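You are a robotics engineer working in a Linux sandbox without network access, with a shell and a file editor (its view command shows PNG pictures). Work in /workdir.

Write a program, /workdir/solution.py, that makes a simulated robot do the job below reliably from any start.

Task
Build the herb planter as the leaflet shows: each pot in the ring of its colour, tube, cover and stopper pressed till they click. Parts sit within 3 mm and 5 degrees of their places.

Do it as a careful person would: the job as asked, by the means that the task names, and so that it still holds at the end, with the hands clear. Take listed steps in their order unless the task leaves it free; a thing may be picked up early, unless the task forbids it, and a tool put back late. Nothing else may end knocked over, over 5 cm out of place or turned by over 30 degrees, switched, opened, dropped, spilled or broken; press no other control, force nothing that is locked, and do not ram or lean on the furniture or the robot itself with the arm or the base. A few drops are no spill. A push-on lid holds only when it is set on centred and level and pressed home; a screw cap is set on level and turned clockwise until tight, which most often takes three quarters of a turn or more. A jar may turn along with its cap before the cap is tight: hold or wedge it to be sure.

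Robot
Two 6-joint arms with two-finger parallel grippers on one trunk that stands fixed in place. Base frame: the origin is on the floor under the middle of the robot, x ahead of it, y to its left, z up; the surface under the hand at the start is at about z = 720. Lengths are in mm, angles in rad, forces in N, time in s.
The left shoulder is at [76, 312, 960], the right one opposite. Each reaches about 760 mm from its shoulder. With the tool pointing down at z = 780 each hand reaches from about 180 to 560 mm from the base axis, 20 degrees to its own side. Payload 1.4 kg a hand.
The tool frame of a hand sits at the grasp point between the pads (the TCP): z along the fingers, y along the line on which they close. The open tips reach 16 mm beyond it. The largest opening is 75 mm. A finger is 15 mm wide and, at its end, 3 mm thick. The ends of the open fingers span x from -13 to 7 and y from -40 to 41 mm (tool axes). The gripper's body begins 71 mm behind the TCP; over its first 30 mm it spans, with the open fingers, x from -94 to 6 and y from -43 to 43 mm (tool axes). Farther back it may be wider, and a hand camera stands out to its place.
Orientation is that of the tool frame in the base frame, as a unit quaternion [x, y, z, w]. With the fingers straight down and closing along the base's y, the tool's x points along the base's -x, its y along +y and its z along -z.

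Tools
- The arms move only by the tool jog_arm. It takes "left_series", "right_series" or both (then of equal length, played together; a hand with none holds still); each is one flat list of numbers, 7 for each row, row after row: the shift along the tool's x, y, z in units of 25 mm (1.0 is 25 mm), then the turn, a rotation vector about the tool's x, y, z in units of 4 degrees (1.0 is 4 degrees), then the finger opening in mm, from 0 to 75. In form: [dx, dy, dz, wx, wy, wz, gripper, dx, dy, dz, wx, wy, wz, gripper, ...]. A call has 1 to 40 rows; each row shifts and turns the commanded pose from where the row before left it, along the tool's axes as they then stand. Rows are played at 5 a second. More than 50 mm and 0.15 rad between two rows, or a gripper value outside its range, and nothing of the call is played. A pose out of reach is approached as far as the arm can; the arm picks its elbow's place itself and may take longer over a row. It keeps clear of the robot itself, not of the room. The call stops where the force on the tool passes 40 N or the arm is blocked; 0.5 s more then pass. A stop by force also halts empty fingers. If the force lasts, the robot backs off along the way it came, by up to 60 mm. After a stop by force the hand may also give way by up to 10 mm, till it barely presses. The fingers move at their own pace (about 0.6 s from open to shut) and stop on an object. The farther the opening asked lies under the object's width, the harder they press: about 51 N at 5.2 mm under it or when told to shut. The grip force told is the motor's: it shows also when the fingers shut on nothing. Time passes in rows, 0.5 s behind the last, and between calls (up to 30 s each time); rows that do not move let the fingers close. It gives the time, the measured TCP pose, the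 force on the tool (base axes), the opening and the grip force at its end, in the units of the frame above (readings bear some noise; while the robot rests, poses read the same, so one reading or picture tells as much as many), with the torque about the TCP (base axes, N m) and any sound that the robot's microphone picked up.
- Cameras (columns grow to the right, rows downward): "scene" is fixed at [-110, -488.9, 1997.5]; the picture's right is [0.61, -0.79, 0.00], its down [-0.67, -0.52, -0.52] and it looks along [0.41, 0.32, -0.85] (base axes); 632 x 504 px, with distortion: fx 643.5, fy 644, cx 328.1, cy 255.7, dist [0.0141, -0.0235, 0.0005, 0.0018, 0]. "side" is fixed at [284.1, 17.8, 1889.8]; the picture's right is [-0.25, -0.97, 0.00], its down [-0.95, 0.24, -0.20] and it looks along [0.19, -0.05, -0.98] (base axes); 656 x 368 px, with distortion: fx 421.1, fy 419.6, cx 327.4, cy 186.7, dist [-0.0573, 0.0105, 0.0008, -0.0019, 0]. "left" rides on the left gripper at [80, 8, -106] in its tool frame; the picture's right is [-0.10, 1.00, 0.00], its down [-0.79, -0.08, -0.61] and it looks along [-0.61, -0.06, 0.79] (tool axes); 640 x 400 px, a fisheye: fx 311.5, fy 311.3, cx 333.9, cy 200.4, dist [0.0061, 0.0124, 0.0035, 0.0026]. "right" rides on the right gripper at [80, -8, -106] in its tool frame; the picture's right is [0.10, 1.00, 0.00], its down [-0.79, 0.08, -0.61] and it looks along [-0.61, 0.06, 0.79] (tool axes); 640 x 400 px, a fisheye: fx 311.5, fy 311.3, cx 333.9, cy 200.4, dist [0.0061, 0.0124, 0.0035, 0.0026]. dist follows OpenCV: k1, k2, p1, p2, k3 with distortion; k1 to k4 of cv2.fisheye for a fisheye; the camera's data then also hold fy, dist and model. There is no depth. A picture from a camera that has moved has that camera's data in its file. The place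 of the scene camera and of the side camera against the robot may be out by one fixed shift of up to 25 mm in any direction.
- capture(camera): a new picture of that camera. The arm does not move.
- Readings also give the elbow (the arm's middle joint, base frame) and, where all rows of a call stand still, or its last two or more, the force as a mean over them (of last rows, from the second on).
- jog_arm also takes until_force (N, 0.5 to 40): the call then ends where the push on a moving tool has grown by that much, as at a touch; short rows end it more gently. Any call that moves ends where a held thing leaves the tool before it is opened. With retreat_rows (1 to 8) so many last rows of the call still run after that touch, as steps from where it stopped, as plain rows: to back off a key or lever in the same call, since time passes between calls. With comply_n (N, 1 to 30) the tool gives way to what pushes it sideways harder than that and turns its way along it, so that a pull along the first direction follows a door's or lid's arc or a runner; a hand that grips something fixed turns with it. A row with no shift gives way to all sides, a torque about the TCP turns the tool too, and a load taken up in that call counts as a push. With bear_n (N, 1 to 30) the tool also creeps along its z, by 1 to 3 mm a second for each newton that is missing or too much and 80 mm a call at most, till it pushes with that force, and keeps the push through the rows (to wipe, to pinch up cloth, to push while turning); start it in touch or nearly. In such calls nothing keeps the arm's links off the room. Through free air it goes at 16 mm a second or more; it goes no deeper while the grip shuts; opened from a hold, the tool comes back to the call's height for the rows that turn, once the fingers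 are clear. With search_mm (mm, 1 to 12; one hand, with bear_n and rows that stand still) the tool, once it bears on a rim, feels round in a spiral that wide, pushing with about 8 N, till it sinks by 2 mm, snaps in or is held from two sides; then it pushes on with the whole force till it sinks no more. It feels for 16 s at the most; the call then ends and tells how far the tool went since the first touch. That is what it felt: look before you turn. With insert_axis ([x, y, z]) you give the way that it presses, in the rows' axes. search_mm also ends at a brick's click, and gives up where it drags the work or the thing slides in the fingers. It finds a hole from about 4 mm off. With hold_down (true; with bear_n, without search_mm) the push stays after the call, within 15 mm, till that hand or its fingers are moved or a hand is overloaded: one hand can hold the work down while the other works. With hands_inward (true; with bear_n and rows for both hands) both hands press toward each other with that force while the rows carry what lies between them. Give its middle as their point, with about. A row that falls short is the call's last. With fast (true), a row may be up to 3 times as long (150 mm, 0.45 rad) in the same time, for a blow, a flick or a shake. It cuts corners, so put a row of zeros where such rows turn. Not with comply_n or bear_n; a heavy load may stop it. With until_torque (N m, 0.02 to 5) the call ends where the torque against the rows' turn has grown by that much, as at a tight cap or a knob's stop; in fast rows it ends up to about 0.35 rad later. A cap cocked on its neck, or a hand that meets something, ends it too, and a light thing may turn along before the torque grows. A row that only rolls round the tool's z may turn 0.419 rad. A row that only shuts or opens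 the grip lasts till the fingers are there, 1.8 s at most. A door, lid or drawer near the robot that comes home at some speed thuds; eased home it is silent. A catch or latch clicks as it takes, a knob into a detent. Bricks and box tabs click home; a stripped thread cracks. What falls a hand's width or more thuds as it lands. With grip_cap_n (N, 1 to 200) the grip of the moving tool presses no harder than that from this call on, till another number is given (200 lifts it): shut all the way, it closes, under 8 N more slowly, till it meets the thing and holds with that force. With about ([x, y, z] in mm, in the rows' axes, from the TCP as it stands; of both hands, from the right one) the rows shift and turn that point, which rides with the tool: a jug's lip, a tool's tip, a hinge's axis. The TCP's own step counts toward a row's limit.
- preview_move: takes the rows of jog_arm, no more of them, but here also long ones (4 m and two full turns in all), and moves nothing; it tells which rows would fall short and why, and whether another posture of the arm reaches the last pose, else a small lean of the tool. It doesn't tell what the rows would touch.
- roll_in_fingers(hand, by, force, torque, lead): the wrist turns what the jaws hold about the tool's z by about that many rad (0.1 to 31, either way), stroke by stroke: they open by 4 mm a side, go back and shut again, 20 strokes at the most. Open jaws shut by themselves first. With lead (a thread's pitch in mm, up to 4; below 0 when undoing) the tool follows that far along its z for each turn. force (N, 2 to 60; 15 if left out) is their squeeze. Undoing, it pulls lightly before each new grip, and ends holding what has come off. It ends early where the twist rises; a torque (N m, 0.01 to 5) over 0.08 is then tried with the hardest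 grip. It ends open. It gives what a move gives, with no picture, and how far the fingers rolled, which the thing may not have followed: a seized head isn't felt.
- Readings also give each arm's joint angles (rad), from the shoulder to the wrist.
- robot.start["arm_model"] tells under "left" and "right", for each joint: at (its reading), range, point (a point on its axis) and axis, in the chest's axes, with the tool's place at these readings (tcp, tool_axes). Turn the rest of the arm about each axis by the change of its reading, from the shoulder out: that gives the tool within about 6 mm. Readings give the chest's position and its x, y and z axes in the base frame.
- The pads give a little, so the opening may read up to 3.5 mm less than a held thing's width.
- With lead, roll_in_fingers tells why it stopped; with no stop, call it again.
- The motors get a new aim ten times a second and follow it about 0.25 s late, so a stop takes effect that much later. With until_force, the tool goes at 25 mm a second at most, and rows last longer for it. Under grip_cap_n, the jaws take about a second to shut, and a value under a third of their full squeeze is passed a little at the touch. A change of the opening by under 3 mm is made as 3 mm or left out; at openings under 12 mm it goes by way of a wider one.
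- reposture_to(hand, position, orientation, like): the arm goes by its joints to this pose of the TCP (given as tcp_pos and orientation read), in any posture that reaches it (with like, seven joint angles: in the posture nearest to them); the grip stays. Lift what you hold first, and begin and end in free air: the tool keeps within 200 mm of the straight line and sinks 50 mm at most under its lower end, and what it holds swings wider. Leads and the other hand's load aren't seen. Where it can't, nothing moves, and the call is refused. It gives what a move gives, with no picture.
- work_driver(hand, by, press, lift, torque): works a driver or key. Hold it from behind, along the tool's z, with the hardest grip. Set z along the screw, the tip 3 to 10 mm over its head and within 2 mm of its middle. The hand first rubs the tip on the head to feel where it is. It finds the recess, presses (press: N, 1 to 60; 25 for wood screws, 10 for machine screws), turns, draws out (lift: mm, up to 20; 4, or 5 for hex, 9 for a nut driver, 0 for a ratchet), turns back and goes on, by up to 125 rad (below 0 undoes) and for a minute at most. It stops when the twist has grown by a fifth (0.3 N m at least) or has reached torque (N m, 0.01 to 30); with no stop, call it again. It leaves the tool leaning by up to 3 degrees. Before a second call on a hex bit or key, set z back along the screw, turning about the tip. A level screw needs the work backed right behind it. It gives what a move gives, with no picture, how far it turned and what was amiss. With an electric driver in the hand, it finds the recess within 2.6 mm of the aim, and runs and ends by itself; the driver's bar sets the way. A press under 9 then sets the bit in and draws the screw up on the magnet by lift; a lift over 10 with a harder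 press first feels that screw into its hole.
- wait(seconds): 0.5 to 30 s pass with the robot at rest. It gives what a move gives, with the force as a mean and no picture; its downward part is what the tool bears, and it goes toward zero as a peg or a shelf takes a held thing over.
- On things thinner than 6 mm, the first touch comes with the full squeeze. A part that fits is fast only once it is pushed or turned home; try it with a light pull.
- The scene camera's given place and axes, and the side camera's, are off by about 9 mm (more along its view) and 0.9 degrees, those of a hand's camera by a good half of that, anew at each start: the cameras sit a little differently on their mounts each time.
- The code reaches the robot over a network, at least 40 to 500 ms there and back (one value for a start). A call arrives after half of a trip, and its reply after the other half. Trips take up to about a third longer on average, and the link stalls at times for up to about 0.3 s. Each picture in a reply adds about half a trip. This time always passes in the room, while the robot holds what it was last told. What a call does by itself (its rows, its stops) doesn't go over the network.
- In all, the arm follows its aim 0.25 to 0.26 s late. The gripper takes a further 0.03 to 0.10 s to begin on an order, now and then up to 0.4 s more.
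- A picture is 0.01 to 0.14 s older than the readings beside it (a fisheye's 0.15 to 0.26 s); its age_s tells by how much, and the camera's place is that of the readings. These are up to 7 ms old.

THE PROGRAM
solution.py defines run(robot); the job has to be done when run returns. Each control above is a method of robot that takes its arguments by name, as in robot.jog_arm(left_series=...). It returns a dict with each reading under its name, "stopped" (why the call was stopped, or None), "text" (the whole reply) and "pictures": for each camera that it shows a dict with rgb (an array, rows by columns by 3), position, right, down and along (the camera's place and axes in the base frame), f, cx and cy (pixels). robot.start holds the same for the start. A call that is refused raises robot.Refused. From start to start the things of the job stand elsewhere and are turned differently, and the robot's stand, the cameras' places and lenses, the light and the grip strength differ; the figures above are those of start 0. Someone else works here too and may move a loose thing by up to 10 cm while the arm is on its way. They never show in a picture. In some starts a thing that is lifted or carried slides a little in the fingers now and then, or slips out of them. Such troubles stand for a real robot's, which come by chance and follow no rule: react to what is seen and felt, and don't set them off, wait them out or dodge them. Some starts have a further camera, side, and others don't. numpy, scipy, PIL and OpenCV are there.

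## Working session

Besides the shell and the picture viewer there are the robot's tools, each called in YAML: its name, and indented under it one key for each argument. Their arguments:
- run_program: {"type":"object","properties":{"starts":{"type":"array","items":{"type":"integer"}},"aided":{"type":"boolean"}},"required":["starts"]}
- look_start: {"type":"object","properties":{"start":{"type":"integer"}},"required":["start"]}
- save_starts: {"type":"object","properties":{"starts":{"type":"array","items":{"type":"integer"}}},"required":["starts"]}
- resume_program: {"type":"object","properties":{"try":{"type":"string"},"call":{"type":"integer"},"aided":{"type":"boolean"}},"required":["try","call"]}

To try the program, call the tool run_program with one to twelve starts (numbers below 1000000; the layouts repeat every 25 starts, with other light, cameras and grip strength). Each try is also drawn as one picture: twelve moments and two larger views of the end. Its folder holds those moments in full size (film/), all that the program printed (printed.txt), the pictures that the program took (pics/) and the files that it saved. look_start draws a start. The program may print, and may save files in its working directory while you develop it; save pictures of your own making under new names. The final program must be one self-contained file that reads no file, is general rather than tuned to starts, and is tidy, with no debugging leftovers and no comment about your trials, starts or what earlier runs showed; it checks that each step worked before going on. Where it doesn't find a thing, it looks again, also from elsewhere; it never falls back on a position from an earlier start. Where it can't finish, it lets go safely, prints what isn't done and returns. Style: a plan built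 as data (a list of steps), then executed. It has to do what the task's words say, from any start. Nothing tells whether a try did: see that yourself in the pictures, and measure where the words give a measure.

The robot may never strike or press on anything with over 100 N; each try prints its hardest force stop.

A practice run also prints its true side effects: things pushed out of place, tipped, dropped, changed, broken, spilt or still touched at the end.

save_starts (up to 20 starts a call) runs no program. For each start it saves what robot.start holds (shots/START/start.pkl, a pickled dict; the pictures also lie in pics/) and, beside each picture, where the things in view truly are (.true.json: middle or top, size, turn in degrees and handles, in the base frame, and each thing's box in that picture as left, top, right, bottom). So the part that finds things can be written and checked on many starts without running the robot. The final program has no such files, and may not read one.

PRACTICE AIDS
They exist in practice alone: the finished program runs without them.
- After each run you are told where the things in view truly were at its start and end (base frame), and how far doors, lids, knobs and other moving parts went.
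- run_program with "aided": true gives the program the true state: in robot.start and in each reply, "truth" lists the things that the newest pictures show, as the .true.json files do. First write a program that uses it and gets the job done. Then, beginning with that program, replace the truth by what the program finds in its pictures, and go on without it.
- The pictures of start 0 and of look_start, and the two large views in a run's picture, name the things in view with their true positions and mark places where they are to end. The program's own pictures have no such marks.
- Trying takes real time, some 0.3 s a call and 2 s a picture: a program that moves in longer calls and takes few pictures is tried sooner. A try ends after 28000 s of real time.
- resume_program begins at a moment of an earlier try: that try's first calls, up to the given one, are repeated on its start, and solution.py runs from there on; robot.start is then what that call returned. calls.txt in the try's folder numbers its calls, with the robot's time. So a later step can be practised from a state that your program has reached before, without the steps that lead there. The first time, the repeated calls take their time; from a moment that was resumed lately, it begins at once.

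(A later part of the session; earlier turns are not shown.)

```bash
cd /workdir && cat src/p4* src/p5*
```

```text
# ---------------------------------------------------------------------------------- what is known of the scene

OFFSET_SD, PLAY_SD = 1.4 * DEG, 0.2 * DEG
TRACKED, FOUND, SURE = 0.55, 0.65, 0.8  # qualities of a fit
CONVINCING = 0.62  # score of a search
AREA = (190, 705), (-720, 620)


class Body:
    """A thing whose pose is estimated in its parent's frame (no parent: the base frame; no pose: not found yet).

    It is first looked for in its area.  The slack (mm) is how far its shape may differ from the model.  The floor is
    the height that it stands on, if that is known; the top is the height at which it bears other things, if it does.
    """

    def __init__(self, name, shape, area=AREA, slack=0.2, fixed=False, floor=None, top=None):
        self.name, self.shape, self.area, self.slack = name, shape, area, slack
        self.fixed, self.floor, self.top = fixed, floor, top
        self.parent = self.local = self.states = None
        self.round, self.misses, self.locked = isinstance(shape, Lathe), 0, False

    @property
    def placed(self):
        return self.local is not None and (not isinstance(self.parent, Body) or self.parent.placed)

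    @property
    def holder(self):
        """The arm that carries it, if any, even by way of another body."""
        return self.parent.holder if isinstance(self.parent, Body) else self.parent

    @property
    def rolls(self):
        return self.round and self.placed and self.parent is None and abs(self.local[2, 2]) < 0.5

    def doubt(self, mm, degrees):
        """Covariance of its pose from standard deviations along and about its parent's axes."""
        return spread(mm, degrees, pose(self.shape.centre, self.local[:3, :3].T))

    def freedom(self, mm):
        """Covariance of a shift that it can have made: on the table it stays level, in a hand it may swivel."""
        if self.parent is None:
            return self.doubt((mm, mm, 0.05 * mm), (0.03 * mm, 0.03 * mm, min(1.2, 80 / self.shape.radius) * mm))
        if isinstance(self.parent, Arm):
            return self.doubt((0.6 * mm, 0.1 * mm, 0.6 * mm), (0.3 * mm, 1.2 * mm, 0.3 * mm))
        return self.doubt(0.3 * mm, 0.4 * mm)


class Arm:
    """An arm whose true joint angles are the readings plus a fixed offset plus a play that varies as it moves."""

    def __init__(self, name):
        self.name, self.side = name, SIDE[name]
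        self.camera = Body(name + " camera", None)
        self.error = np.zeros(12)
        self.states = self.joints = self.command = self.opening = self.grip = None

    @property
    def correction(self):
        return self.error[:6] + self.error[6:]

    @property
    def tool(self):
        return forward(self.side, self.joints + self.correction)

    def reading_for(self, T):
        return inverse(self.side, T) - self.correction

    def nominal_mount(self):
        s = self.side
        U, _, V = np.linalg.svd([[-0.098 * s, -0.7866, -0.610], [0.9951, -0.0785 * s, -0.059 * s], [0, -0.613, 0.790]])
        return pose((79.5, 7.65 * s, -106.3), U @ V)


class Scene:
    """One Kalman filter for the arms' errors, the cameras' mounts and the poses of all things."""

    def __init__(self, arms, bodies):
        self.arms, self.bodies = arms, {body.name: body for body in bodies}
        self.posed = bodies + [arm.camera for arm in arms]
        size = 0
        for item in arms + self.posed:
            item.states = slice(size, size + (12 if item in arms else 6))
            size = item.states.stop
        self.P = np.zeros((size, size))
        for arm in arms:
            self.P[arm.states, arm.states] = np.diag(np.repeat([OFFSET_SD, PLAY_SD], 6) ** 2)
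            self.put(arm.camera, arm, arm.nominal_mount(), spread(5, 0.35))

    def __getitem__(self, name):
        return self.bodies[name]

    def known(self):
        return [body for body in self.bodies.values() if body.placed]

    def frame(self, item):
        """Pose of an arm's tool or of a body, and the base-frame twist that each state's error gives it."""
        if item is None or isinstance(item, Arm):
            J = np.zeros((6, len(self.P)))
            if item is not None:
                J[:, item.states] = np.tile(joint_twists(item.side, item.joints + item.correction), 2)
            return (np.eye(4) if item is None else item.tool), J
        T, J = self.frame(item.parent)
        T = T @ item.local
        J[:, item.states] = adjoint(T)
        return T, J

    def where(self, item):
        if item is None or isinstance(item, Arm):
            return np.eye(4) if item is None else item.tool
        return self.where(item.parent) @ item.local

    def relative(self, viewer, item):
        (A, JA), (B, JB) = self.frame(viewer), self.frame(item)
        return inv(A) @ B, adjoint(inv(B)) @ (JB - JA)

    def put(self, body, parent, local, covariance):
        body.parent, body.local = parent, local
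        self.P[body.states, :] = self.P[:, body.states] = 0
        self.P[body.states, body.states] = covariance

    def lay(self, body, where, mm):
        """Note that a body was left on the table at about this pose."""
        self.put(body, None, where, 0)
        self.loosen(body, body.doubt(0.7, 0.3 if body.floor else 2) + body.freedom(mm))

    def attach(self, body, parent, mm, degrees):
        """Keep a body where it is but let it ride on another parent, with some fresh doubt about its pose."""
        body.local, H = self.relative(parent, body)
        body.parent, rows = parent, H @ self.P
        self.P[body.states, :], self.P[:, body.states] = rows, rows.T
        self.P[body.states, body.states] = rows @ H.T
        self.loosen(body, body.doubt(mm, degrees))

    def loosen(self, body, covariance):
        self.P[body.states, body.states] += covariance

    def save(self):
        return self.P.copy(), [(arm.error.copy(), arm.joints) for arm in self.arms], [(b.parent, b.local) for b in self.posed]

    def recall(self, saved):
        self.P = saved[0].copy()
        for arm, (error, joints) in zip(self.arms, saved[1]):
            arm.error, arm.joints = error.copy(), joints
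        for body, (parent, local) in zip(self.posed, saved[2]):
            body.parent, body.local = parent, local

    def follow(self, arm, joints):
        """Take a new joint reading; what was learnt of the play fades as the arm moves."""
        keep = 1.0 if arm.joints is None else np.exp(-np.abs(joints - arm.joints).max() / 0.15)
        play = slice(arm.states.start + 6, arm.states.stop)
        arm.joints = joints
        arm.error[6:] *= keep
        self.P[play, :] *= keep
        self.P[:, play] *= keep
        self.P[play, play] += np.eye(6) * (1 - keep**2) * PLAY_SD**2

    def strain(self, arm):
        """Note that an arm has met or left a load, which changes its play."""
        play = slice(arm.states.start + 6, arm.states.stop)
        self.P[play, play] += np.eye(6) * (0.6 * PLAY_SD) ** 2

    def update(self, H, information, gradient):
        gain = self.P @ H.T @ np.linalg.inv(np.eye(6) + information @ H @ self.P @ H.T)
        change = gain @ gradient
        self.P -= gain @ information @ H @ self.P
        self.P = (self.P + self.P.T) / 2
        for arm in self.arms:
            arm.error += change[arm.states]
        for body in self.posed:
            if body.local is not None:
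                body.local = body.local @ twist(change[body.states])

    def expect(self, body, local, point, mm, degrees):
        """Tell the filter a body's pose in its parent's frame, give or take so much along and about the parent's axes."""
        local = spun_like(local, body.local) if body.round else local
        information = np.linalg.inv(spread(mm, degrees, inv(body.local) @ pose(point)))
        H = np.zeros((6, len(self.P)))
        H[:, body.states] = np.eye(6)
        self.update(H, information, information @ untwist(inv(body.local) @ local))

    def gripper_screens(self, arm, opening, back):
        T = back @ arm.tool
        return [(PALM, T, 2.0)] + [(shape, T @ shift(y=side * opening / 2), 1.2) for side, shape in FINGERS.items()]

    def screens(self, picture, body):
        """All that may hide a body in a picture."""
        back = inv(self.where(picture.arm.camera))
        screens = self.gripper_screens(picture.arm, picture.opening, back)
        for arm in self.arms:
            if arm is not picture.arm:
                screens += self.gripper_screens(arm, arm.opening, back) + [(CAMERA_MOUNT, back @ arm.tool, 0.0)]
        return screens + [(other.shape, back @ self.where(other), 1.0) for other in self.known()
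                          if other is not body and "board" not in other.name]

    def absorb(self, picture, item, shape, fit):
        """Let a fit correct the estimate.  A good fit that is far off means that the thing has shifted."""
        expected, H = self.relative(picture.arm.camera, item)
        gradient = fit.information @ untwist(inv(expected) @ fit.pose) + fit.gradient
        slack = getattr(item, "slack", 0.15) * (1 + 6 * max(0, 0.9 - fit.quality))
        sight = np.r_[shape.centre - inv(fit.pose)[:3, 3], 0, 0, 0] * 0.5 * slack / shape.radius
        misfit = spread(slack, slack / shape.radius / DEG, pose(shape.centre)) + np.outer(sight, sight)
        soften = np.linalg.inv(np.eye(6) + fit.information @ misfit)
        information, gradient = soften @ fit.information, soften @ gradient
        movable = isinstance(item, Body) and not item.fixed and not item.locked and fit.quality > FOUND
        for mm in (0, 2, 5, 12) if movable else (0,):
            extra = item.freedom(mm) if mm else np.zeros((6, 6))
            S = H @ self.P @ H.T + extra
            pull = np.linalg.solve(np.eye(6) + information @ S, gradient)
            trace("chi", item.name, mm, round(pull @ S @ pull), round(fit.quality, 2))
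            if pull @ S @ pull < (14 if movable and mm < 12 else 30):
                if mm:
                    self.loosen(item, extra)
                self.update(H, information, gradient)
                return True
        return False

    def calibrate(self, picture):
        """Find the camera's mount from the open fingers."""
        shape = open_fingers_shape(picture.opening)
        expected, H = self.relative(picture.arm.camera, picture.arm)
        fits = []
        for depth in (0.93, 1.0, 1.07):
            start = picture.slide(shape, pose(expected[:3, 3] * depth, expected[:3, :3]), [], 36)
            fits.append(picture.fit(shape, expected, H @ self.P @ H.T + spread(3, 0.1), [], start))
        best = max(fits, key=lambda fit: fit.quality if fit else 0)
        return best is not None and best.quality > FOUND and self.absorb(picture, picture.arm, shape, best)

    def track(self, picture, body):
        """Refine a body's pose where it is expected.  Gives the fit's quality: 0 if it isn't there, None if unseen."""
        self.follow(picture.arm, picture.joints)
        shape, screens = body.shape, self.screens(picture, body)
        expected, H = self.relative(picture.arm.camera, body)
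        distance = norm(apply(expected, shape.centre))
        edges, seen = picture.visible_edges(shape, expected, screens)
        if len(edges) < 14 or seen < (0.12 if body.parent else 0.25) or distance > 330 + 2 * shape.radius:
            return None
        centred = adjoint(pose(-shape.centre))
        fits = []
        for mm in (1,) if body.fixed or body.locked else (1, 5):
            S = H @ self.P @ H.T + spread(0.5, 0.3, pose(shape.centre)) + body.freedom(mm)
            window = np.sqrt(np.linalg.eigvalsh((centred @ S @ centred.T)[:3, :3])[-1]) * 2.5 * picture.focal[0] / distance
            fit = picture.fit(shape, expected, S, screens, picture.slide(shape, expected, screens, min(45, window + 3)))
            fits += [fit] if fit else []
            if fit and fit.quality > SURE:
                break
        best = max(fits, key=lambda fit: fit.quality - 0.03 * (fit is not fits[0]), default=None)
        if best and best.quality > TRACKED and self.absorb(picture, body, shape, best):
            return best.quality
        return 0 if seen > 0.45 else None

    def ground(self, points):
        """Height of what is under each point, and how sure that is."""
        height, doubt = np.full(len(points), TABLE), np.full(len(points), 0.7)
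        for body in self.known():
            if body.top:
                local = apply(inv(self.where(body)), points)
                outside = (np.abs(local[:, :2]) - body.shape.corners[:, :2].max(0)).max(1)
                height[outside < 0] = body.top
                doubt[np.abs(outside) < 35] = 4.0
        return height, doubt

    def guesses(self, picture, body, area):
        """Resting poses of a body that suit a picture, as (score, pose), the best first."""
        shape, (colour, key, radius) = body.shape, body.shape.key
        camera = self.where(picture.arm.camera)
        back = inv(camera)
        hidden = picture.hidden_map(self.gripper_screens(picture.arm, picture.opening, back))
        total = cv2.integral(picture.colour_map(COLOUR_INDEX[colour]) * ~hidden)
        step = float(np.clip(shape.radius / 15, 2.5, 8))
        grid = box(np.arange(*area[0], step), np.arange(*area[1], step), (TABLE,))
        grid = grid[norm(grid - camera[:3, 3]) < 480 + shape.radius]
        grid[:, 2] = body.floor or self.ground(grid)[0]
        found = []
        for rest, yaws in shape.rests:
            rest = pose(-apply(rest, key) * [1, 1, 0]) @ rest
            spots = apply(back, grid + apply(rest, key))
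            pixels, half = picture.project(spots), np.maximum(2, radius * picture.focal[0] / norm(spots))
            (u0, v0), (u1, v1) = (np.clip(pixels + s * half[:, None], 0, [picture.width, picture.height]).astype(int).T
                                  for s in (-1, 1))
            share = (total[v1, u1] - total[v0, u1] - total[v1, u0] + total[v0, u0]) / (2 * half) ** 2
            likely = picture.inside(pixels) & (share > 0.08)
            tiles = np.floor(grid[:, :2] / (16 * step)) @ [1, 1000]
            for tile in np.unique(tiles[likely]):
                chosen = np.flatnonzero(likely & (tiles == tile))
                places = grid[chosen[share[chosen] > 0.6 * share[chosen].max()]]
                middle = places.mean(0)
                for yaw in yaws:
                    placed = turn(Z, yaw) @ rest
                    T = back @ pose(middle) @ placed
                    edges = shape.outline(inv(T)[:3, 3])
                    edges = edges[::1 + len(edges) // 56]
                    points = apply(T, edges[:, POINT]) + ((places - middle) @ camera[:3, :3])[:, None]
                    gap = 1.5 + 0.6 * step * picture.focal[0] / norm(apply(T, shape.centre))
                    score = picture.match(picture.project(points), picture.trace(T, edges)[1], edges[:, COLOUR], gap, hidden)
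                    found.append((score.max(), pose(places[score.argmax()]) @ placed))
        distinct = []
        for score, T in sorted(found, key=lambda guess: -guess[0])[:80]:
            probe = apply(T, shape.corners[[0, -1]])
            if score > 0.3 and all(norm(probe - apply(U, shape.corners[[0, -1]])).max() > 5 * step for _, U in distinct):
                distinct.append((score, T))
        return distinct[:5]

    def resting_doubt(self, body, T):
        """Covariance of the pose of a body that was guessed to rest at T."""
        centre = apply(T, body.shape.centre)
        height, tilt = self.ground(centre[None])[1][0], 1.0 if T[2, 2] > 0.99 else 4.0
        if body.floor:
            height, tilt = 0.7, 0.3
        elif body.name == "deck":
            height, tilt = 3.0, 3.0
        return spread((25, 25, max(height, 0.5 * tilt)), (tilt, tilt, 15), inv(T) @ pose(centre))

    def sightings(self, picture, body, area):
        """Fits of a resting body anywhere in a picture, as (merit, guessed pose, picture, fit)."""
        self.follow(picture.arm, picture.joints)
        camera, J = self.frame(picture.arm.camera)
        screens = self.screens(picture, body)
        for _, T in self.guesses(picture, body, area):
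            H = adjoint(inv(T)) @ J
            fit = picture.fit(body.shape, inv(camera) @ T, H @ self.P @ H.T + self.resting_doubt(body, T), screens,
                              reaches=(8, 7, 6, 5, 4, 3, 2, 2))
            if fit and fit.quality > FOUND and fit.seen > 0.3 and self.has_room(body, camera @ fit.pose):
                yield fit.quality * min(1, 0.6 + 0.5 * fit.seen) - norm(fit.pose[:3, 3]) / 4000, T, picture, fit

    def search(self, pictures, body, area=AREA):
        """Look for a body in some pictures and put it where they agree best; tells how well they do, 0 if it is not found."""
        before = self.save()
        body.parent = body.local = None
        found = sorted((s for picture in pictures for s in self.sightings(picture, body, area)), key=lambda s: -s[0])
        best, tried = (0, before), []
        for _, T, picture, fit in found:
            probe = apply(T, [body.shape.centre, body.shape.centre + 40 * Z, body.shape.corners[0]])[:2 + (body.name == "deck")]
            if len(tried) == 5 or any(norm(probe - other).max() < 16 for other in tried):
                continue
            tried.append(probe)
            self.recall(before)
            self.follow(picture.arm, picture.joints)
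            self.put(body, None, T, self.resting_doubt(body, T))
            if self.absorb(picture, body, body.shape, fit):
                marks = [fit.quality] + [self.track(other, body) for other in pictures if other is not picture]
                score = sum(max(mark, 0.35) - TRACKED for mark in marks if mark is not None)
                trace("candidate", body.name, probe[0].round(), T[:3, 2].round(1), round(float(score), 2), [m and round(float(m), 2) for m in marks])
                best = max(best, (score, self.save()), key=lambda option: option[0])
        self.recall(best[1])
        return best[0]

    def sketch(self, pictures, body):
        """Find a big, coarsely known thing without letting it change any other estimate."""
        before = self.save()
        if self.search(pictures, body, body.area):
            where = body.local
            self.recall(before)
            self.put(body, None, where, 0)

    def has_room(self, body, T):
        """False for a sighting that runs into another thing, which would be that thing or its rim mistaken for this one."""
        centre = apply(T, body.shape.centre)
        return all(other.shape.distance(apply(inv(self.where(other)), centre)) > (0 if other.round else 6) for other in self.known()
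                   if other is not body and (other.round or other.name == "planter" and body.round))

# ------------------------------------------------------------------------------------------ moving the arms

STIFFNESS = np.array([80.0, 80.0, 80.0, 10.0, 10.0, 10.0]) * 1000
FRICTION_LAG = np.array([0.33, 1.25, 0.85, 0.8, 0.62, 0.6]) * DEG
ALL_JOINTS, SIDEWAYS_JOINTS = np.ones(6, bool), np.array([1, 0, 0, 0, 1, 1], bool)


class Trouble(Exception):
    """A step did not go as planned; it may be tried again."""


class Driver:
    """Commands the arms joint by joint, through the robot's rows of tool steps, and keeps the scene's readings."""

    def __init__(self, robot, scene):
        self.robot, self.scene = robot, scene
        self.reply, self.resting = None, True
        self.pressed = None  # the body that a click would come from
        self.balks = {"the other arm": 0, "the robot's body": 0}  # how often the robot has found an arm too near these
        self.leads = {arm: np.array([FRICTION_LAG, -FRICTION_LAG]) for arm in scene.arms}
        self.read(robot.start)
        for arm in scene.arms:
            arm.command, arm.grip = arm.joints, float(np.clip(arm.opening, 0, 75))

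    def read(self, reply):
        self.reply = reply
        for what in self.balks:
            self.balks[what] += "meet " + what in reply.get("text", "")
        if self.pressed and any(sound in str(reply.get("heard")) for sound in ("snap", "click")):
            self.pressed.locked = True
        if reply.get("heard") or reply.get("stopped"):
            trace("heard/stopped", reply.get("heard"), reply.get("stopped"))
        self.restore()

    def restore(self):
        for arm in self.scene.arms:
            self.scene.follow(arm, joints_from_reading(arm.side, self.reply[arm.name + "_joint angles"]))
            arm.opening = float(self.reply[arm.name + "_gripper_width"])

    def rest(self):
        """Wait till the arms have come to a stand."""
        for _ in range(0 if self.resting else 3):
            before = np.array([arm.joints for arm in self.scene.arms])
            self.read(self.robot.wait(seconds=0.6))
            if np.abs(before - [arm.joints for arm in self.scene.arms]).max() < 0.3 * DEG:
                break
        self.resting = True

    def look(self, arm):
        self.restore()
        self.rest()
        return Picture(self.robot.capture(camera=arm.name)["pictures"][arm.name], arm)

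    def send(self, arm, aims, speed=36.0, **options):
        """Command a sequence of joint angles, each in as few rows as the speed (mm a row) allows."""
        path, self.resting = [arm.command], False
        for aim in aims:
            aim, start = np.clip(aim, JOINT_LOW + 0.02, JOINT_HIGH - 0.02), path[-1]
            for count in itertools.count(1):
                points = [start + (aim - start) * i / count for i in range(count + 1)]
                poses = [forward(arm.side, q) for q in points]
                steps = np.array([untwist(inv(a) @ b) for a, b in zip(poses, poses[1:])])
                if max(norm(steps[:, :3]).max() / speed, norm(steps[:, 3:]).max() / min(0.14, speed / 200)) <= 1:
                    break
            path += points[1:]
        for first in range(0, len(path) - 1, 40):
            poses = [forward(arm.side, q) for q in path[first:first + 41]]
            rows = [np.r_[untwist(inv(a) @ b) / np.repeat([25, 4 * DEG], 3), arm.grip] for a, b in zip(poses, poses[1:])]
            self.read(self.robot.jog_arm(**{arm.name + "_series": np.ravel(rows).tolist()}, **options))
            arm.command = path[min(first + 40, len(path) - 1)]
            if self.reply["stopped"] or "out of reach" in self.reply["text"]:
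                self.resume(arm)
                return False
        return True

    def must_send(self, arm, aims, speed=36.0):
        if not self.send(arm, aims, speed):
            raise Trouble(f"the {arm.name} arm was stopped on its way")

    def resume(self, arm):
        """After a call that ended early, command the arm to stay where it is."""
        reply, name = self.reply, arm.name
        try:
            self.read(self.robot.reposture_to(hand=name, position=list(reply[name + "_tcp_pos"]),
                                              orientation=list(reply[name + "_orientation"]),
                                              like=[float(a) for a in reading_from_joints(arm.side, arm.joints)]))
        except self.robot.Refused:
            pass
        arm.command = joints_from_reading(arm.side, reply[name + "_joint angles"])

    def lead(self, arm, motion):
        """The angles by which commands must lie ahead of joints that move in the given directions."""
        forth, back = self.leads[arm]
        return (forth + back) / 2 + (forth - back) / 2 * np.clip(motion / (0.15 * DEG), -1, 1)

    def travel(self, arm, aims, speed=36.0, pause=0):
        """Pass through joint readings, leading each joint by the angle that its friction holds it back."""
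        commands = [aim + self.lead(arm, aim - last) for last, aim in zip([arm.joints, *aims], aims)]
        self.must_send(arm, commands + commands[-1:] * pause, speed)

    def straight(self, arm, start, end, speed=12.0):
        """Move the tool along a line."""
        step = untwist(inv(start) @ end)
        count = int(max(norm(step[:3]) / speed, norm(step[3:]) * 200 / speed)) + 1
        aims = arm.reading_for(np.array([start @ twist(step * (i + 1) / count) for i in range(count)]))
        aims = aims[joint_margin(aims) > 0]
        if len(aims):
            self.travel(arm, list(aims), speed + 15, pause=1)

    def settle(self, arm, target, way, points, tolerance, tries=4, joints=ALL_JOINTS):
        """Bring points of the tool to their places by short run-ups from one side, learning each joint's lead."""
        goal = arm.reading_for(target)
        run_up = goal - arm.reading_for(pose(-8 * way) @ target)
        if np.isnan(run_up).any():
            raise Trouble(f"the {arm.name} arm cannot reach")
        sign = np.where(run_up >= -0.05 * DEG, 1, -1)
        run_up = sign * np.clip(np.abs(run_up), 0.7 * DEG, 3 * DEG)
        moving, side = ALL_JOINTS, ((sign < 0) * 1, np.arange(6))
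        for _ in range(tries):
            back, lead = goal - run_up + self.lead(arm, -sign), self.lead(arm, sign)
            aims = [back, back, goal - run_up / 2 + lead, goal + lead, goal + lead]
            self.must_send(arm, [np.where(moving, aim, arm.command) for aim in aims])
            self.rest()
            error = goal - arm.joints
            lead = lead + 0.55 * np.clip(error, -DEG, DEG) * moving
            self.leads[arm][side] = np.clip(lead, sign * FRICTION_LAG - 1.2 * DEG, sign * FRICTION_LAG + 1.2 * DEG)
            miss = apply(target, points) - apply(forward(arm.side, goal - error * joints + arm.correction), points)
            trace("settle", arm.name, np.degrees(error), miss.ravel()[:3])
            if norm(miss - 0.5 * np.multiply.outer(miss @ way, way)).max() < tolerance and np.abs(error * joints).max() < 0.8 * DEG:
                break
            moving = joints & (np.abs(error) > np.array([0.06, 0.13, 0.15, 0.15, 0.12, 0.2]) * DEG)

    def plunge(self, arm, target, above, below):
        """Come straight down through a pose in one smooth move.  The sideways joints stay as they were lined up."""
        aims = arm.reading_for(np.array([shift(z=z) @ target for z in np.linspace(above, -below, int(above + below) // 6)]))
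        if np.isnan(aims).any():
            raise Trouble(f"the {arm.name} arm cannot reach")
        motion = aims[-1] - aims[0]
        commands = [aims[0] + self.lead(arm, -motion)] * 2 + [aim + self.lead(arm, motion) for aim in [*aims, aims[-1]]]
        self.must_send(arm, [np.where(SIDEWAYS_JOINTS, arm.command, command) for command in commands])
        self.rest()

    def push(self, arm, target, force=(0, 0, 0), point=(0, 0, 0)):
        """Command a pose plus the joint deflections that give a force (base axes) at a point of the tool."""
        wrench = np.r_[force, np.cross(apply(arm.tool, point), force)]
        aim = arm.reading_for(target) + joint_twists(arm.side, arm.joints).T @ wrench / STIFFNESS
        if np.isnan(aim).any():
            raise Trouble(f"the {arm.name} arm cannot reach")
        self.travel(arm, [aim], speed=8, pause=1)
        self.rest()

    def relax(self, arm):
        """Let the arm stay where it is without pushing or pulling."""
        self.send(arm, [arm.joints + self.lead(arm, 0)], speed=12)

    def set_grip(self, arm, opening, force=200.0):
        arm.grip = float(np.clip(opening, 0, 75))
        self.send(arm, [arm.command] * (7 if force < 200 else 4), grip_cap_n=force)
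```

```bash
cd /workdir && cat src/p6*
```

```text
# ------------------------------------------------------------------------------------- choosing grasps and paths

PAD = np.array([-1.5, 0.0, 10.5])
SPINS = np.array([turn(Z, a) for a in np.arange(0, 360, 15) * DEG])
FINGER_POINTS = {side: shape.surface(7) for side, shape in FINGERS.items()}
HAND_POINTS = np.vstack([PALM.surface(19), CAMERA_MOUNT.surface(19)])
PLATFORM = Shape([box((-200, 164), (-430, 430), (790, 860))]
                 + [apply(shift(60, 300 * side), frustum(850, 64, 1007, 64, 12)) for side in SIDE.values()])
# Spheres (x, y, z, radius) in the tool's frame that the robot keeps off its platform.
BUMPERS = np.array([(84, 0, -120, 15), (-42, 0, -178, 32), (-42, 0, -215, 32), (-11, 0, -5, 33), (-83, 53, -60, 12),
                    (-83, -53, -60, 12), (-19, 28, -48, 39), (-19, -28, -48, 39)], float)
SPINE = box((-44,), (0,), (-235, -200, -165, -130))
RAISE = np.array([0, -1, 0, 1, 0, 0])
HOME = ((260, 420, 960), 20, 0)
MEETINGS = np.array([pose(point) @ attitude for attitude in
                     [tool_pose((0, 0, 0), heading * DEG, lean * DEG) @ spin
                      for heading in range(-120, 121, 30) for lean in (15, 35, 55, 75) for spin in SPINS[::2]]
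                     for point in box((350, 420, 490), (-110, -20, 70, 160), (850, 910, 970))])

# tool: its pose in the part's frame; width: of the part there; opening: with which the fingers come;
# cost: how much less it is liked than the best.
Grasp = namedtuple("Grasp", "tool width opening cost")
# A grasp as an arm can use it, with the tool's pose in the base frame.
Choice = namedtuple("Choice", "rating arm grasp tool")


def grasp_at(point, heading, lean, width, cost=0.0):
    return Grasp(tool_pose(point, heading * DEG, lean * DEG) @ pose(-PAD), width, min(75.0, width + 18), cost)


def end_grasps(height, width, leans=(-10, 0, 8, 16, 24, 32, 40, 48, 56)):
    """From above a round part, as it goes into its seat."""
    return [grasp_at((0, 0, height), 0, lean, width, abs(lean - 3) / 50) for lean in leans]


def side_grasps(*places):
    """Across a round part at each (height, width), as it is taken while it lies."""
    return [grasp_at((0, 0, height), 0, 90 * end + lean, width, abs(lean - 10) / 100 + 0.1 * i)
            for i, (height, width) in enumerate(places) for end in (1, -1) for lean in (-12, 0, 12, 24, 36, 48)]


def lengthwise_grasps(length):
    """From end to end of a short round part."""
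    return [Grasp(shift(z=length / 2) @ turn(X, np.pi / 2) @ pose(-PAD), length, length + 18, 0.6)]


def wall_grasps(places, width):
    """Astride a wall at each (point, direction of the wall in degrees, cost)."""
    return [grasp_at(point, heading + flip, lean, width, cost + abs(lean) / 120)
            for point, heading, cost in places for flip in (0, 180) for lean in (-12, 0, 12, 24, 36)]


def station(arm, point, heading, lean):
    """A tool pose given for the left arm (angles in degrees), mirrored for the right one."""
    return tool_pose(np.multiply(point, (1, arm.side, 1)), arm.side * heading * DEG, lean * DEG)


def backed_off(mm):
    return lambda tools: tools @ shift(z=-mm)


def raised(mm):
    return lambda tools: shift(z=mm) @ tools


def narrowed(grasps, slack, cost=0.0):
    return [grasp._replace(opening=grasp.width + slack, cost=grasp.cost + cost) for grasp in grasps]


def skewed(grasps):
    """Grasps that come at a lying part askew; it turns as the fingers close."""
    return [Grasp(pose(pad) @ turn(X, angle * DEG) @ pose(-pad) @ grasp.tool, grasp.width, min(75.0, grasp.width + extra), cost)
            for grasp in grasps for pad in [apply(grasp.tool, PAD)] for side in (1, -1)
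            for angle, extra, cost in ((20 * side, 19, grasp.cost), (38 * side, 30, grasp.cost + 1))]


def shallower(grasps, mm):
    return [grasp._replace(tool=grasp.tool @ shift(z=-mm)) for grasp in grasps]


class Planner:
    """Rates tool poses by the room round the gripper and in the joints, and finds clear paths."""

    def __init__(self, scene, balks):
        self.scene, self.balks = scene, balks
        self.fumbles = Counter()  # for each body, how often a hand has failed to take it over

    def carried(self, arm):
        return [body for body in self.scene.known() if body.parent is arm]

    def obstacles(self, arm=None, without=()):
        things = [(body.shape.padded if body.rolls else body.shape, self.scene.where(body)) for body in self.scene.known()
                  if body not in without and (arm is None or body.holder is not arm)]
        for other in self.scene.arms:
            if arm is not None and other is not arm and other not in without:
                links = link_frames(other.side, other.joints + other.correction)
                things += self.gripper(other.tool, other.opening) + [(FOREARM, links[2]), (WRIST, links[3])]
        return things

    @staticmethod
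    def gripper(tool, opening):
        return [(PALM, tool), (CAMERA_MOUNT, tool)] + [(shape, tool @ shift(y=side * opening / 2))
                                                       for side, shape in FINGERS.items()]

    @staticmethod
    def gaps(poses, points, obstacles, floor=True, far=40.0):
        """For each pose, how far the points that ride on it are from the obstacles and the table."""
        world = carry(poses, points)
        gap = np.minimum(far, world[..., 2] - TABLE) if floor else np.full(world.shape[:2], far)
        for shape, T in obstacles:
            local = apply(inv(T), world)
            near = np.all((local > shape.corners.min(0) - far) & (local < shape.corners.max(0) + far), -1)
            if near.any():
                gap[near] = np.minimum(gap[near], shape.distance(local[near]))
        return gap.min(1)

    def room(self, tools, opening, obstacles, far=20.0, floor=True):
        """Room round the gripper; the coarsely known body of the hand needs more than the fingers."""
        fingers = np.vstack([points + Y * side * opening / 2 for side, points in FINGER_POINTS.items()])
        room = np.minimum(self.gaps(tools, fingers, obstacles, floor, far), self.gaps(tools, HAND_POINTS, obstacles, floor, far + 6) - 6)
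        if floor:
            off_platform = (PLATFORM.distance(carry(tools, BUMPERS[:, :3])) - BUMPERS[:, 3]).min(1)
            room = np.minimum(room, off_platform - 10 * (1 + self.balks["the robot's body"]))
        return room

    def rate(self, arm, tools, opening, obstacles, ways, needed=1.0):
        """From 0 to 2 for tool poses that can be taken and left by the ways (poses to apply); -inf for the others."""
        stages = [tools] + [way(tools) for way in ways]
        margin = np.min([joint_margin(arm.reading_for(stage)) for stage in stages], 0)
        good = np.flatnonzero(margin > 0.07)
        rating = np.full(len(tools), -np.inf)
        if len(good):
            room = np.min([self.room(stage[good], opening, obstacles, 8.0) for stage in
                           [tools] + [(tools + stage) / 2 for stage in stages[1:]] + stages[1:]], 0)
            ease = ramp(margin[good], 0, 0.45) - stretch(arm.reading_for(tools[good]))
            rating[good] = np.where(room > needed, ramp(room, 0, 8) + ease, -np.inf)
        return rating

    def path(self, arm, goal):
        """Joint readings that lead to a goal, round or over the things in the way; None if there is no clear path."""
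        obstacles = self.obstacles(arm)
        load = [apply(inv(arm.tool) @ self.scene.where(body), body.shape.points) for body in self.scene.known() if body.holder is arm]

        def gaps(qs):
            tools = np.array([forward(arm.side, q + arm.correction) for q in qs])
            return tools, np.min([self.room(tools, max(arm.opening, arm.grip), obstacles, 28.0)]
                                 + [self.gaps(tools, points, obstacles + [(PLATFORM, np.eye(4))], far=28.0) for points in load], 0)

        ends, end_gaps = gaps([arm.joints, goal])

        def shortfall(stations):
            if len(stations) < 2:
                return 0
            tools, gap = gaps(np.vstack([np.linspace(a, b, int(np.abs(b - a).max() / 0.05) + 2) for a, b in zip(stations, stations[1:])]))
            wanted = end_gaps + 0.2 * norm(tools[:, None, :3, 3] - ends[:, :3, 3]) - 2
            return max(0, (np.minimum(25, wanted.min(1)) - gap).max())

        def detours(q, tool):
            ways = [[np.clip(q + RAISE * angle, JOINT_LOW + 0.1, JOINT_HIGH - 0.1)] for angle in (0.12, 0.25, 0.42)]
            ways += [[arm.reading_for(away(mm)(tool)) for mm in steps] for away in (backed_off, raised) for steps in ((70,), (50, 100, 150))]
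            return [([q], 0)] + [([q, *way], shortfall([q, *way])) for way in ways if joint_margin(np.array(way)).min() > 0.05]

        if shortfall([arm.joints, goal]) == 0:
            return [goal]
        best, home = (14, None), arm.reading_for(station(arm, *HOME))
        pairs = sorted(itertools.product(detours(arm.joints, ends[0]), detours(goal, ends[1])),
                       key=lambda pair: norm(pair[0][0][-1] - arm.joints) + norm(pair[1][0][-1] - goal))
        for via, ((up, first), (down, last)) in itertools.product(([], [home]), pairs):
            if max(first, last) < best[0] - 1:
                worst = max(first, last, shortfall([up[-1], *via, down[-1]]))
                if worst < best[0] - 1:
                    best = (worst, up[1:] + via + down[::-1])
        return best[1]

    @staticmethod
    def spacing(tools, other):
        """How far the wrist is from that of the other hand, at each of some tool poses."""
        return norm(carry(tools, SPINE)[:, :, None] - apply(other, SPINE)).min((1, 2))

    def path_to_view(self, arm, point, distance, used, target, others, slant):
        """A path to where the hand camera has a point in the clear part of its picture; None if there is none.

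        The view should differ from the used ones and the tool lean by about the slant (degrees).  It keeps away from
        the other hand at each of its poses, others.
        """
        mount, spacing = arm.camera.local[:3, 3], 148 + 15 * self.balks["the other arm"]
        options = box(np.arange(-180, 180, 15), (-15, 0, 12, 25, 40, 55), distance + np.array([0, 45, 90]), (0, -0.5, 0.5))
        tools = np.array([tool_pose(point, heading * DEG, lean * DEG) @ pose(-unit([-0.37, aside, 0.93]) * d - mount)
                          for heading, lean, d, aside in options])
        readings = arm.reading_for(tools)
        good = np.flatnonzero((joint_margin(readings) > 0.15) & (tools[:, 2, 3] > TABLE + 95)
                              & np.all([self.spacing(tools, other) > spacing for other in others], 0))
        if not len(good):
            return None
        hands = [piece for other in others for piece in self.gripper(other, 75)]
        _, lean, d, aside = options[good].T
        cost = (d - distance) / 90 + np.abs(lean - slant) / 40 + 1.5 * np.abs(aside) + 0.3 * np.abs(readings[good] - arm.joints).max(1)
        for earlier in used:
            cost += 2 * ramp(-norm(tools[good, :3, 0] - earlier[:3, 0]), -1.1, 0)
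        eyes = tools[good, :3, :3] @ mount + tools[good, :3, 3]
        for shape, T in self.obstacles(arm, [target]) + hands:
            if shape.distance(apply(inv(T), point + 8 * Z)) > 0:
                cost += 1.5 * (shape.first_hit(apply(inv(T), point + 8 * Z), apply(inv(T), eyes)) < 1)
        order = good[np.argsort(cost)]
        clear = (i for some in np.array_split(order, 1 + len(order) // 40)
                 for i in some[self.room(tools[some], 75, self.obstacles(arm) + hands, 30.0) > 25])
        return next(filter(None, (self.path(arm, readings[i]) for i in itertools.islice(clear, 5))), None)

    def meeting(self, body, giver, held, taker, grasps):
        """Where and how a round part can go from hand to hand: (rating, the giver's tool, the taker's Choice) or None.

        held is the giver's grasp; grasps are those that the taker can go on with.
        """
        pairs, spacing, needed = [], 120 + 25 * self.balks["the other arm"], 2.5 + 2 * min(2, self.fumbles[body])
        for grasp in grasps:
            tools = SPINS @ grasp.tool
            giving = self.gripper(held.tool, held.width + 6) + [(jaws_shape(held.width), held.tool)]
            taking = self.gripper(np.eye(4), grasp.width) + [(jaws_shape(grasp.width), np.eye(4))]
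            coming = np.min([self.room(tools @ shift(z=-mm), grasp.opening, giving, floor=False) for mm in (0, 25, 55)], 0)
            leaving = np.min([self.room(np.linalg.inv(tools) @ held.tool @ shift(z=-mm), held.width + 12, taking, floor=False)
                              for mm in (0, 20, 50)], 0)
            eyes = tools[:, :3, :3] @ taker.camera.local[:3, 3] + tools[:, :3, 3]
            hidden = sum(np.isfinite(shape.first_hit(apply(inv(T), body.shape.centre), apply(inv(T), eyes)))
                         for shape, T in self.gripper(held.tool, held.width + 4))
            room = np.minimum(coming, leaving)
            pairs += [(min(r, 10) / 6 - grasp.cost - 0.7 * h, grasp, tool) for r, h, tool in zip(room, hidden, tools) if r > needed]
        obstacles = self.obstacles(None, [body])
        offered = MEETINGS[joint_margin(giver.reading_for(MEETINGS)) > 0.2]
        offered = offered[joint_margin(giver.reading_for(offered @ shift(z=-50))) > 0.1]
        options = []
        for worth, grasp, tool in sorted(pairs, key=lambda pair: -pair[0])[:24]:
            taking = offered @ inv(held.tool) @ tool
            readings = np.array([giver.reading_for(offered), taker.reading_for(taking), taker.reading_for(taking @ shift(z=-60))])
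            margin = joint_margin(readings).min(0)
            wrists = [T[:, :3, 3] - 166 * T[:, :3, 2] - 44 * T[:, :3, 0] for T in (offered, taking)]
            apart = taker.side * (wrists[1][:, 1] - wrists[0][:, 1])
            looking_down = -(taking[:, :3, :3] @ taker.camera.local[:3, 2])[:, 2]
            rating = (worth + ramp(margin, 0.1, 0.5) + 1.5 * ramp(apart, 120, 260) + ramp(looking_down, 0, 0.8)
                      - 3 * stretch(readings).max(0) - (offered[:, 2, 3] - TABLE) / 200)
            rating[(margin < 0.12) | (apart < spacing)] = -np.inf
            options += [(rating[i], offered[i], Choice(0, taker, grasp, taking[i]))
                        for i in np.argsort(-rating)[:12] if rating[i] > -np.inf]
        for rating, offer, choice in sorted(options, key=lambda option: -option[0])[:150]:
            tools = np.array([offer, offer @ shift(z=-50), choice.tool, choice.tool @ shift(z=-60)])
            load = self.gaps((offer @ inv(held.tool))[None], body.shape.points, obstacles)
            if min(self.room(tools, 75, obstacles, 35.0).min(), load[0]) > 25:
                return rating, offer, choice
        return None
```

```bash
cd /workdir && cat src/p7*
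```

```text
# ------------------------------------------------------------------------------------ looking, taking, letting go

# Places (x, y, z), headings and leans (degrees) from which the left camera sees its half of the table.
SURVEY = (((300, 300, 930), 0, -10), ((420, 220, 900), -80, 0), ((420, 380, 900), 80, 0), ((450, 300, 890), 0, 10),
          ((330, 130, 920), -35, 0))
WIDER_SURVEY = (((520, 150, 930), -110, 10), ((560, 330, 940), 20, 35), ((380, 480, 930), 120, 0), ((400, 40, 960), 30, 5),
                ((260, 200, 930), -100, 0), ((520, 60, 960), -30, 40))
PICK_WAYS = (backed_off(55), raised(60))


class Hands:
    """What the two arms can do with any thing."""

    def __init__(self, robot, bodies):
        self.arms = [Arm("right"), Arm("left")]
        self.scene = Scene(self.arms, bodies)
        self.driver = Driver(robot, self.scene)
        self.planner = Planner(self.scene, self.driver.balks)
        self.grasps, self.squeezes = {}, {}
        self.picture = self.taker = None
        self.front = np.inf  # the table is known to reach this near

    def other(self, arm):
        return self.arms[arm is self.arms[0]]

    def path(self, arm, tool):
        goal = arm.reading_for(tool)
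        return self.planner.path(arm, goal) if joint_margin(goal) > 0.02 else None

    def move(self, arm, tool):
        path = self.path(arm, tool)
        if path is None:
            raise Trouble(f"the {arm.name} arm has no clear path")
        self.driver.travel(arm, path)

    def park(self, arm):
        home = station(arm, *HOME)
        if norm(arm.tool[:3, 3] - home[:3, 3]) > 40:
            self.move(arm, home)

    # ---- looking

    def observe(self, arm, *wanted):
        """Take a picture and follow all that it shows; tells how well the first wanted thing is seen, from 0 to 1."""
        self.picture = picture = self.driver.look(arm)
        marks = {}
        for body in sorted((body for body in self.scene.known() if not body.fixed), key=lambda body: body not in wanted):
            marks[body] = self.scene.track(picture, body)
            if marks[body] is not None:
                body.misses = 0 if marks[body] else body.misses + 1
        for body in list(marks):
            if body.locked and marks[body]:
                body.parent.misses, marks[body.parent] = 0, marks.get(body.parent) or marks[body]
        trace("observe", arm.name, {b.name: m and round(float(m), 2) for b, m in marks.items() if m is not None or b in wanted})
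        return marks.get(wanted[0]) or 0

    def sweep(self, arm, stations):
        self.park(self.other(arm))
        arm.grip = arm.grip if arm in self.grasps else 75.0
        pictures = []
        for place in stations:
            path = self.path(arm, station(arm, *place))
            if path:
                self.driver.travel(arm, path)
                pictures.append(self.driver.look(arm))
        return pictures

    def search(self, pictures, body, area=AREA):
        score = self.scene.search(pictures, body, area)
        self.driver.restore()
        body.misses *= not score
        trace("search", body.name, score, score and self.scene.where(body)[:3, 2:].T.ravel())
        return score

    def view(self, arm, body, point, distance, used, others=None, slant=0):
        """Bring a camera to where it sees a point of a body well; False if there is no such place."""
        others = [self.other(arm).tool] if others is None else others
        path = self.planner.path_to_view(arm, point, distance, used, body, others, slant)
        if path:
            self.driver.travel(arm, path)
        return bool(path)

    def locate(self, body):
        """Make sure of a thing's pose from several sides; if it isn't there, look round for it in ever wider circles."""
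        arms, pictures, marks, score = sorted(self.arms, key=lambda arm: arm in self.grasps), [], [], 0
        if body.placed:
            centre, slant = apply(self.scene.where(body), body.shape.centre), 15 * (body.round and not body.rolls)
            arms.sort(key=lambda arm: -arm.side * centre[1] + 2000 * (arm in self.grasps) - 900 * (arm is self.taker))
            self.taker = None
            for arm in arms:
                used = []
                if len(marks) < 3:
                    self.park(self.other(arm))
                while len(marks) < 3 and self.view(arm, body, centre, 170 + body.shape.radius / 2, used, slant=slant):
                    used.append(arm.tool)
                    marks.append(self.observe(arm, body))
                    pictures.append(self.picture)
                    if sum(mark > (SURE if body.round and not body.parent else 0) for mark in marks) == 2:
                        return
            if body.parent and any(marks):
                body.misses = 0
                return
            score = self.search(pictures, body, centre[:2, None] + [-150, 150])
        for stations, arm in itertools.product((SURVEY, WIDER_SURVEY), arms):
            if score < (CONVINCING if body.round else 0.2):
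                pictures += self.sweep(arm, stations)
                score = self.search(pictures, body)
        if not score and not (any(marks) and not body.misses):
            raise Trouble(f"the {body.name} is not to be seen")

    # ---- taking

    def choices(self, arm, body, where, grasps, ways, without=(), needed=1.0):
        """The grasps, in all their spins, that an arm can use on a body at a pose; the best first."""
        if body.round and abs(where[2, 2]) < 0.7:
            where = where @ turn(Z, np.arctan2(where[2, 1], where[2, 0]))
        spins = SPINS if body.round else np.eye(4)[None]
        obstacles = self.planner.obstacles(arm, [body, self.other(arm), *without])
        found = []
        for grasp in grasps:
            tools = where @ spins @ grasp.tool
            tools = tools[np.abs(tools[:, 2, 1]) < 0.72]
            if len(tools):
                ratings = self.planner.rate(arm, tools, grasp.opening, obstacles, ways, needed)
                found += [Choice(rating - grasp.cost - 2 * abs(tool[2, 1]), arm, grasp, tool)
                          for rating, tool in zip(ratings, tools) if rating > -np.inf]
        return sorted(found, key=lambda choice: -choice.rating)

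    def pick_choices(self, arm, body, grasps, without=()):
        """How a body can be picked up: with the fingers wide open or, where there is no room for that, less so."""
        where = self.scene.where(body)
        cramped = narrowed(shallower(grasps, 2.5), 8, 1.5) if abs(where[2, 2]) < 0.7 else []
        return self.choices(arm, body, where, grasps + narrowed(grasps, 10, 0.9) + cramped, PICK_WAYS, without)

    def place_choices(self, arm, body, where, rise, grasps=None):
        """How a body can be brought down to a pose: by some grasps, or as it is held now."""
        if grasps is None:
            held = self.grasps[arm]._replace(tool=inv(body.local))
            return self.choices(arm, body, where, narrowed([held], 6), (backed_off(20), raised(rise - 5)), needed=-0.5)
        return self.choices(arm, body, where, narrowed(grasps, 7), (backed_off(35), raised(rise + 5)), needed=2.0)

    def approach(self, body, choice):
        """Bring the open fingers round a body by sight."""
        arm, grasp, scene, driver = choice.arm, choice.grasp, self.scene, self.driver
        planned = choice.tool @ inv(grasp.tool)

        def target():
            now = scene.where(body)
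            if norm(now[:3, 3] - planned[:3, 3]) > 25 or angle_between(now[:3, 2], planned[:3, 2]) > 20 * DEG:
                raise Trouble(f"the {body.name} has moved")
            return (spun_like(now, planned) if body.round else now) @ grasp.tool

        arm.grip, self.taker = grasp.opening, arm
        self.move(arm, target() @ shift(z=-55))
        if not self.observe(arm, body):
            raise Trouble(f"the {body.name} is not before the fingers")
        driver.straight(arm, arm.tool, target() @ shift(z=-28))
        if not self.observe(arm, body) and body.misses:
            raise Trouble(f"the {body.name} is not before the fingers")
        room = self.planner.room(target()[None], grasp.opening, self.planner.obstacles(arm, [body]), floor=False)[0]
        # Lining up takes some room sideways; where there is little, it is done before the fingers reach the body.
        aloof = 22 * (body.parent in self.arms or min(room, (grasp.opening - grasp.width) / 2) < 6.5)
        lag = np.zeros(3)
        for _ in range(3):
            driver.straight(arm, arm.tool, target() @ shift(z=-8 - aloof))
            driver.settle(arm, target() @ shift(z=-aloof), target()[:3, 2], PAD, 1.6)
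            if aloof:
                driver.straight(arm, arm.tool, target() @ pose(lag), speed=8)
                driver.rest()
                short = apply(inv(arm.tool) @ target(), PAD) - PAD
                trace("descent", short)
                if short[2] > 10:
                    driver.straight(arm, arm.tool, arm.tool @ shift(z=-35))
                    raise Trouble(f"the fingers do not get round the {body.name}")
                lag += 0.6 * np.clip(short, -4, 4)
            if not self.observe(arm, body) and body.misses:
                raise Trouble(f"the {body.name} is not between the fingers")
            miss = apply(inv(arm.tool) @ target(), PAD) - PAD
            trace("take miss", body.name, miss, aloof, "room %.1f" % room)
            if np.all(np.abs(miss) < (2, 2.5, 2)):
                break
        self.taker = None

    def take(self, body, choice, squeeze):
        """Go to a body and close the fingers on it."""
        arm, grasp, scene, driver = choice.arm, choice.grasp, self.scene, self.driver
        self.approach(body, choice)
        driver.set_grip(arm, 0, squeeze)
        trace("gripped", arm.opening, driver.reply[arm.name + "_grip_force"])
        if not max(1.5, grasp.width - 5) < arm.opening < (grasp.width + grasp.opening) / 2:
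            driver.set_grip(arm, grasp.opening)
            raise Trouble(f"the grip on the {body.name} failed")
        scene.attach(body, arm, (1, 3, 1), (4, 2, 4))
        scene.expect(body, inv(grasp.tool), PAD, (30, 0.3, 30), (1.5, 60, 1.5))
        self.grasps[arm], self.squeezes[body] = grasp, squeeze

    def lift(self, arm, mm):
        self.driver.straight(arm, arm.tool, shift(z=mm) @ arm.tool)

    def holds(self, arm):
        return arm in self.grasps and arm.opening > max(1.5, self.grasps[arm].width - 7)

    def check_hold(self, arm, body, *others):
        """Look at a body in the fingers, where it may have slid."""
        self.scene.loosen(body, body.freedom(1))
        seen = self.observe(arm, body, *others)
        trace("in hand", body.name, seen, untwist(self.grasps[arm].tool @ (spun_like(body.local, inv(self.grasps[arm].tool)) if body.round else body.local)))
        if not self.holds(arm):
            raise Trouble(f"the {body.name} has left the fingers")
        return seen

    def hand_over(self, body, grasps):
        """Pass a held body to the other hand, which takes it by one of the grasps; False if they cannot meet."""
        giver = body.parent
        taker = self.other(giver)
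        held = self.grasps[giver]._replace(tool=inv(body.local))
        found = self.planner.meeting(body, giver, held, taker, grasps)
        if found is None:
            return False
        _, offer, choice = found
        trace("meeting", found[0], offer[:3].T.ravel(), choice.tool[:3].T.ravel())
        self.park(taker)
        self.move(giver, offer)
        self.check_hold(giver, body)
        try:
            self.take(body, choice._replace(tool=giver.tool @ inv(offer) @ choice.tool), self.squeezes[body])
        except Trouble:
            self.planner.fumbles[body] += 1
            raise
        self.release(giver, body, (12,))
        self.park(giver)
        self.check_hold(taker, body)
        return True

    # ---- letting go

    def release(self, arm, body, slacks=(20, 13, 7)):
        """Open the fingers as far as there is room and draw them back."""
        width, obstacles = self.grasps.pop(arm).width, self.planner.obstacles(arm, [body])
        slack = next((slack for slack in slacks if self.planner.room(arm.tool[None], width + slack, obstacles)[0] > 2), slacks[-1])
        self.driver.relax(arm)
        self.driver.set_grip(arm, width + slack)
        self.scene.strain(arm)
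        self.driver.straight(arm, arm.tool, arm.tool @ shift(z=-50))

    def set_down(self, arm, body, where):
        """Lower a held body till it rests at about the given pose."""
        planned = self.place_choices(arm, body, where, 45)
        if not planned:
            raise Trouble(f"the {body.name} cannot be set down there")
        where = planned[0].tool @ body.local

        def tool(height):
            return shift(z=height) @ where @ inv(body.local)

        self.move(arm, tool(45))
        self.check_hold(arm, body)
        self.driver.straight(arm, arm.tool, tool(12))
        self.driver.straight(arm, tool(12), tool(-5), speed=5)
        self.driver.rest()
        self.scene.lay(body, where, 5)
        self.release(arm, body)

    def free_spots(self, body, attitude, near, keep_clear=()):
        """Poses in which a body with an attitude rests clear of all else on the table or a board, the nearest first."""
        scene = self.scene
        attitude = pose(-apply(attitude, body.shape.centre)) @ attitude
        points = apply(attitude, body.shape.points)
        obstacles = [(other.shape, scene.where(other)) for other in scene.known()
                     if other is not body and "board" not in other.name] + list(keep_clear)
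        spots = box(np.arange(self.front + 45, 590, 15), np.arange(-500, 340, 15), (0,))
        for spot in spots[np.argsort(norm(spots[:, :2] - near[:2]))]:
            support = scene.ground(spot + frustum(0, 32, 0, 0, 8))[0]
            if np.ptp(support) == 0 and scene.ground(points + spot)[0].max() <= support[0] < TABLE + 20:
                where = pose(spot + Z * (support[0] - points[:, 2].min())) @ attitude
                if self.planner.gaps(where[None], body.shape.points, obstacles, False)[0] > (25 if body.round else 8):
                    yield where

    def resting_places(self, arm, body, keep_clear):
        """Poses in which a hand can leave what it holds, each with the tool's: upright ones first, if it can stand so."""
        for rest, yaws in body.shape.rests[body.shape.topples:]:
            spots = [itertools.islice(self.free_spots(body, turn(Z, yaw) @ rest, np.array([400, 260 * arm.side]), keep_clear), 0, 240, 12)
                     for yaw in sorted(yaws[::1 + len(yaws) // 12], key=np.sin) if rest[2, 2] > -0.9]
            for where in itertools.chain.from_iterable(itertools.zip_longest(*spots)):
                if where is not None:
                    yield from ((where, choice.tool) for choice in self.place_choices(arm, body, where, 45)[:1])

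    def put_down(self, arm, keep_clear=(), wanted=None):
        """Set what a hand holds down on a free spot; if possible so that an arm can take it again by a grasp wanted for it."""
        body = self.planner.carried(arm)[0]

        def awkwardness(place):
            picks = [choice for taker, grasps in (wanted or {}).items() for choice in self.choices(taker, body, place[0], grasps, PICK_WAYS)]
            return max(0, min((-choice.rating for choice in picks), default=9))

        self.park(self.other(arm))
        for where, tool in sorted(itertools.islice(self.resting_places(arm, body, keep_clear), 30), key=awkwardness):
            if self.path(arm, shift(z=45) @ tool):
                self.set_down(arm, body, where)
                return
        raise Trouble(f"there is no place to put the {body.name} down")

    def note_loss(self, arm, body):
        """A body has fallen out of a hand; it will be looked for below it."""
        scene = self.scene
        del self.grasps[arm]
        where = scene.where(body)
        point = apply(where, body.shape.centre)
        rest = spun_like(body.shape.rests[0][0], where)
        scene.lay(body, pose((*point[:2], scene.ground(point[None])[0][0])) @ rest, 10)
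        body.misses = 1
        self.driver.set_grip(arm, 30)
```

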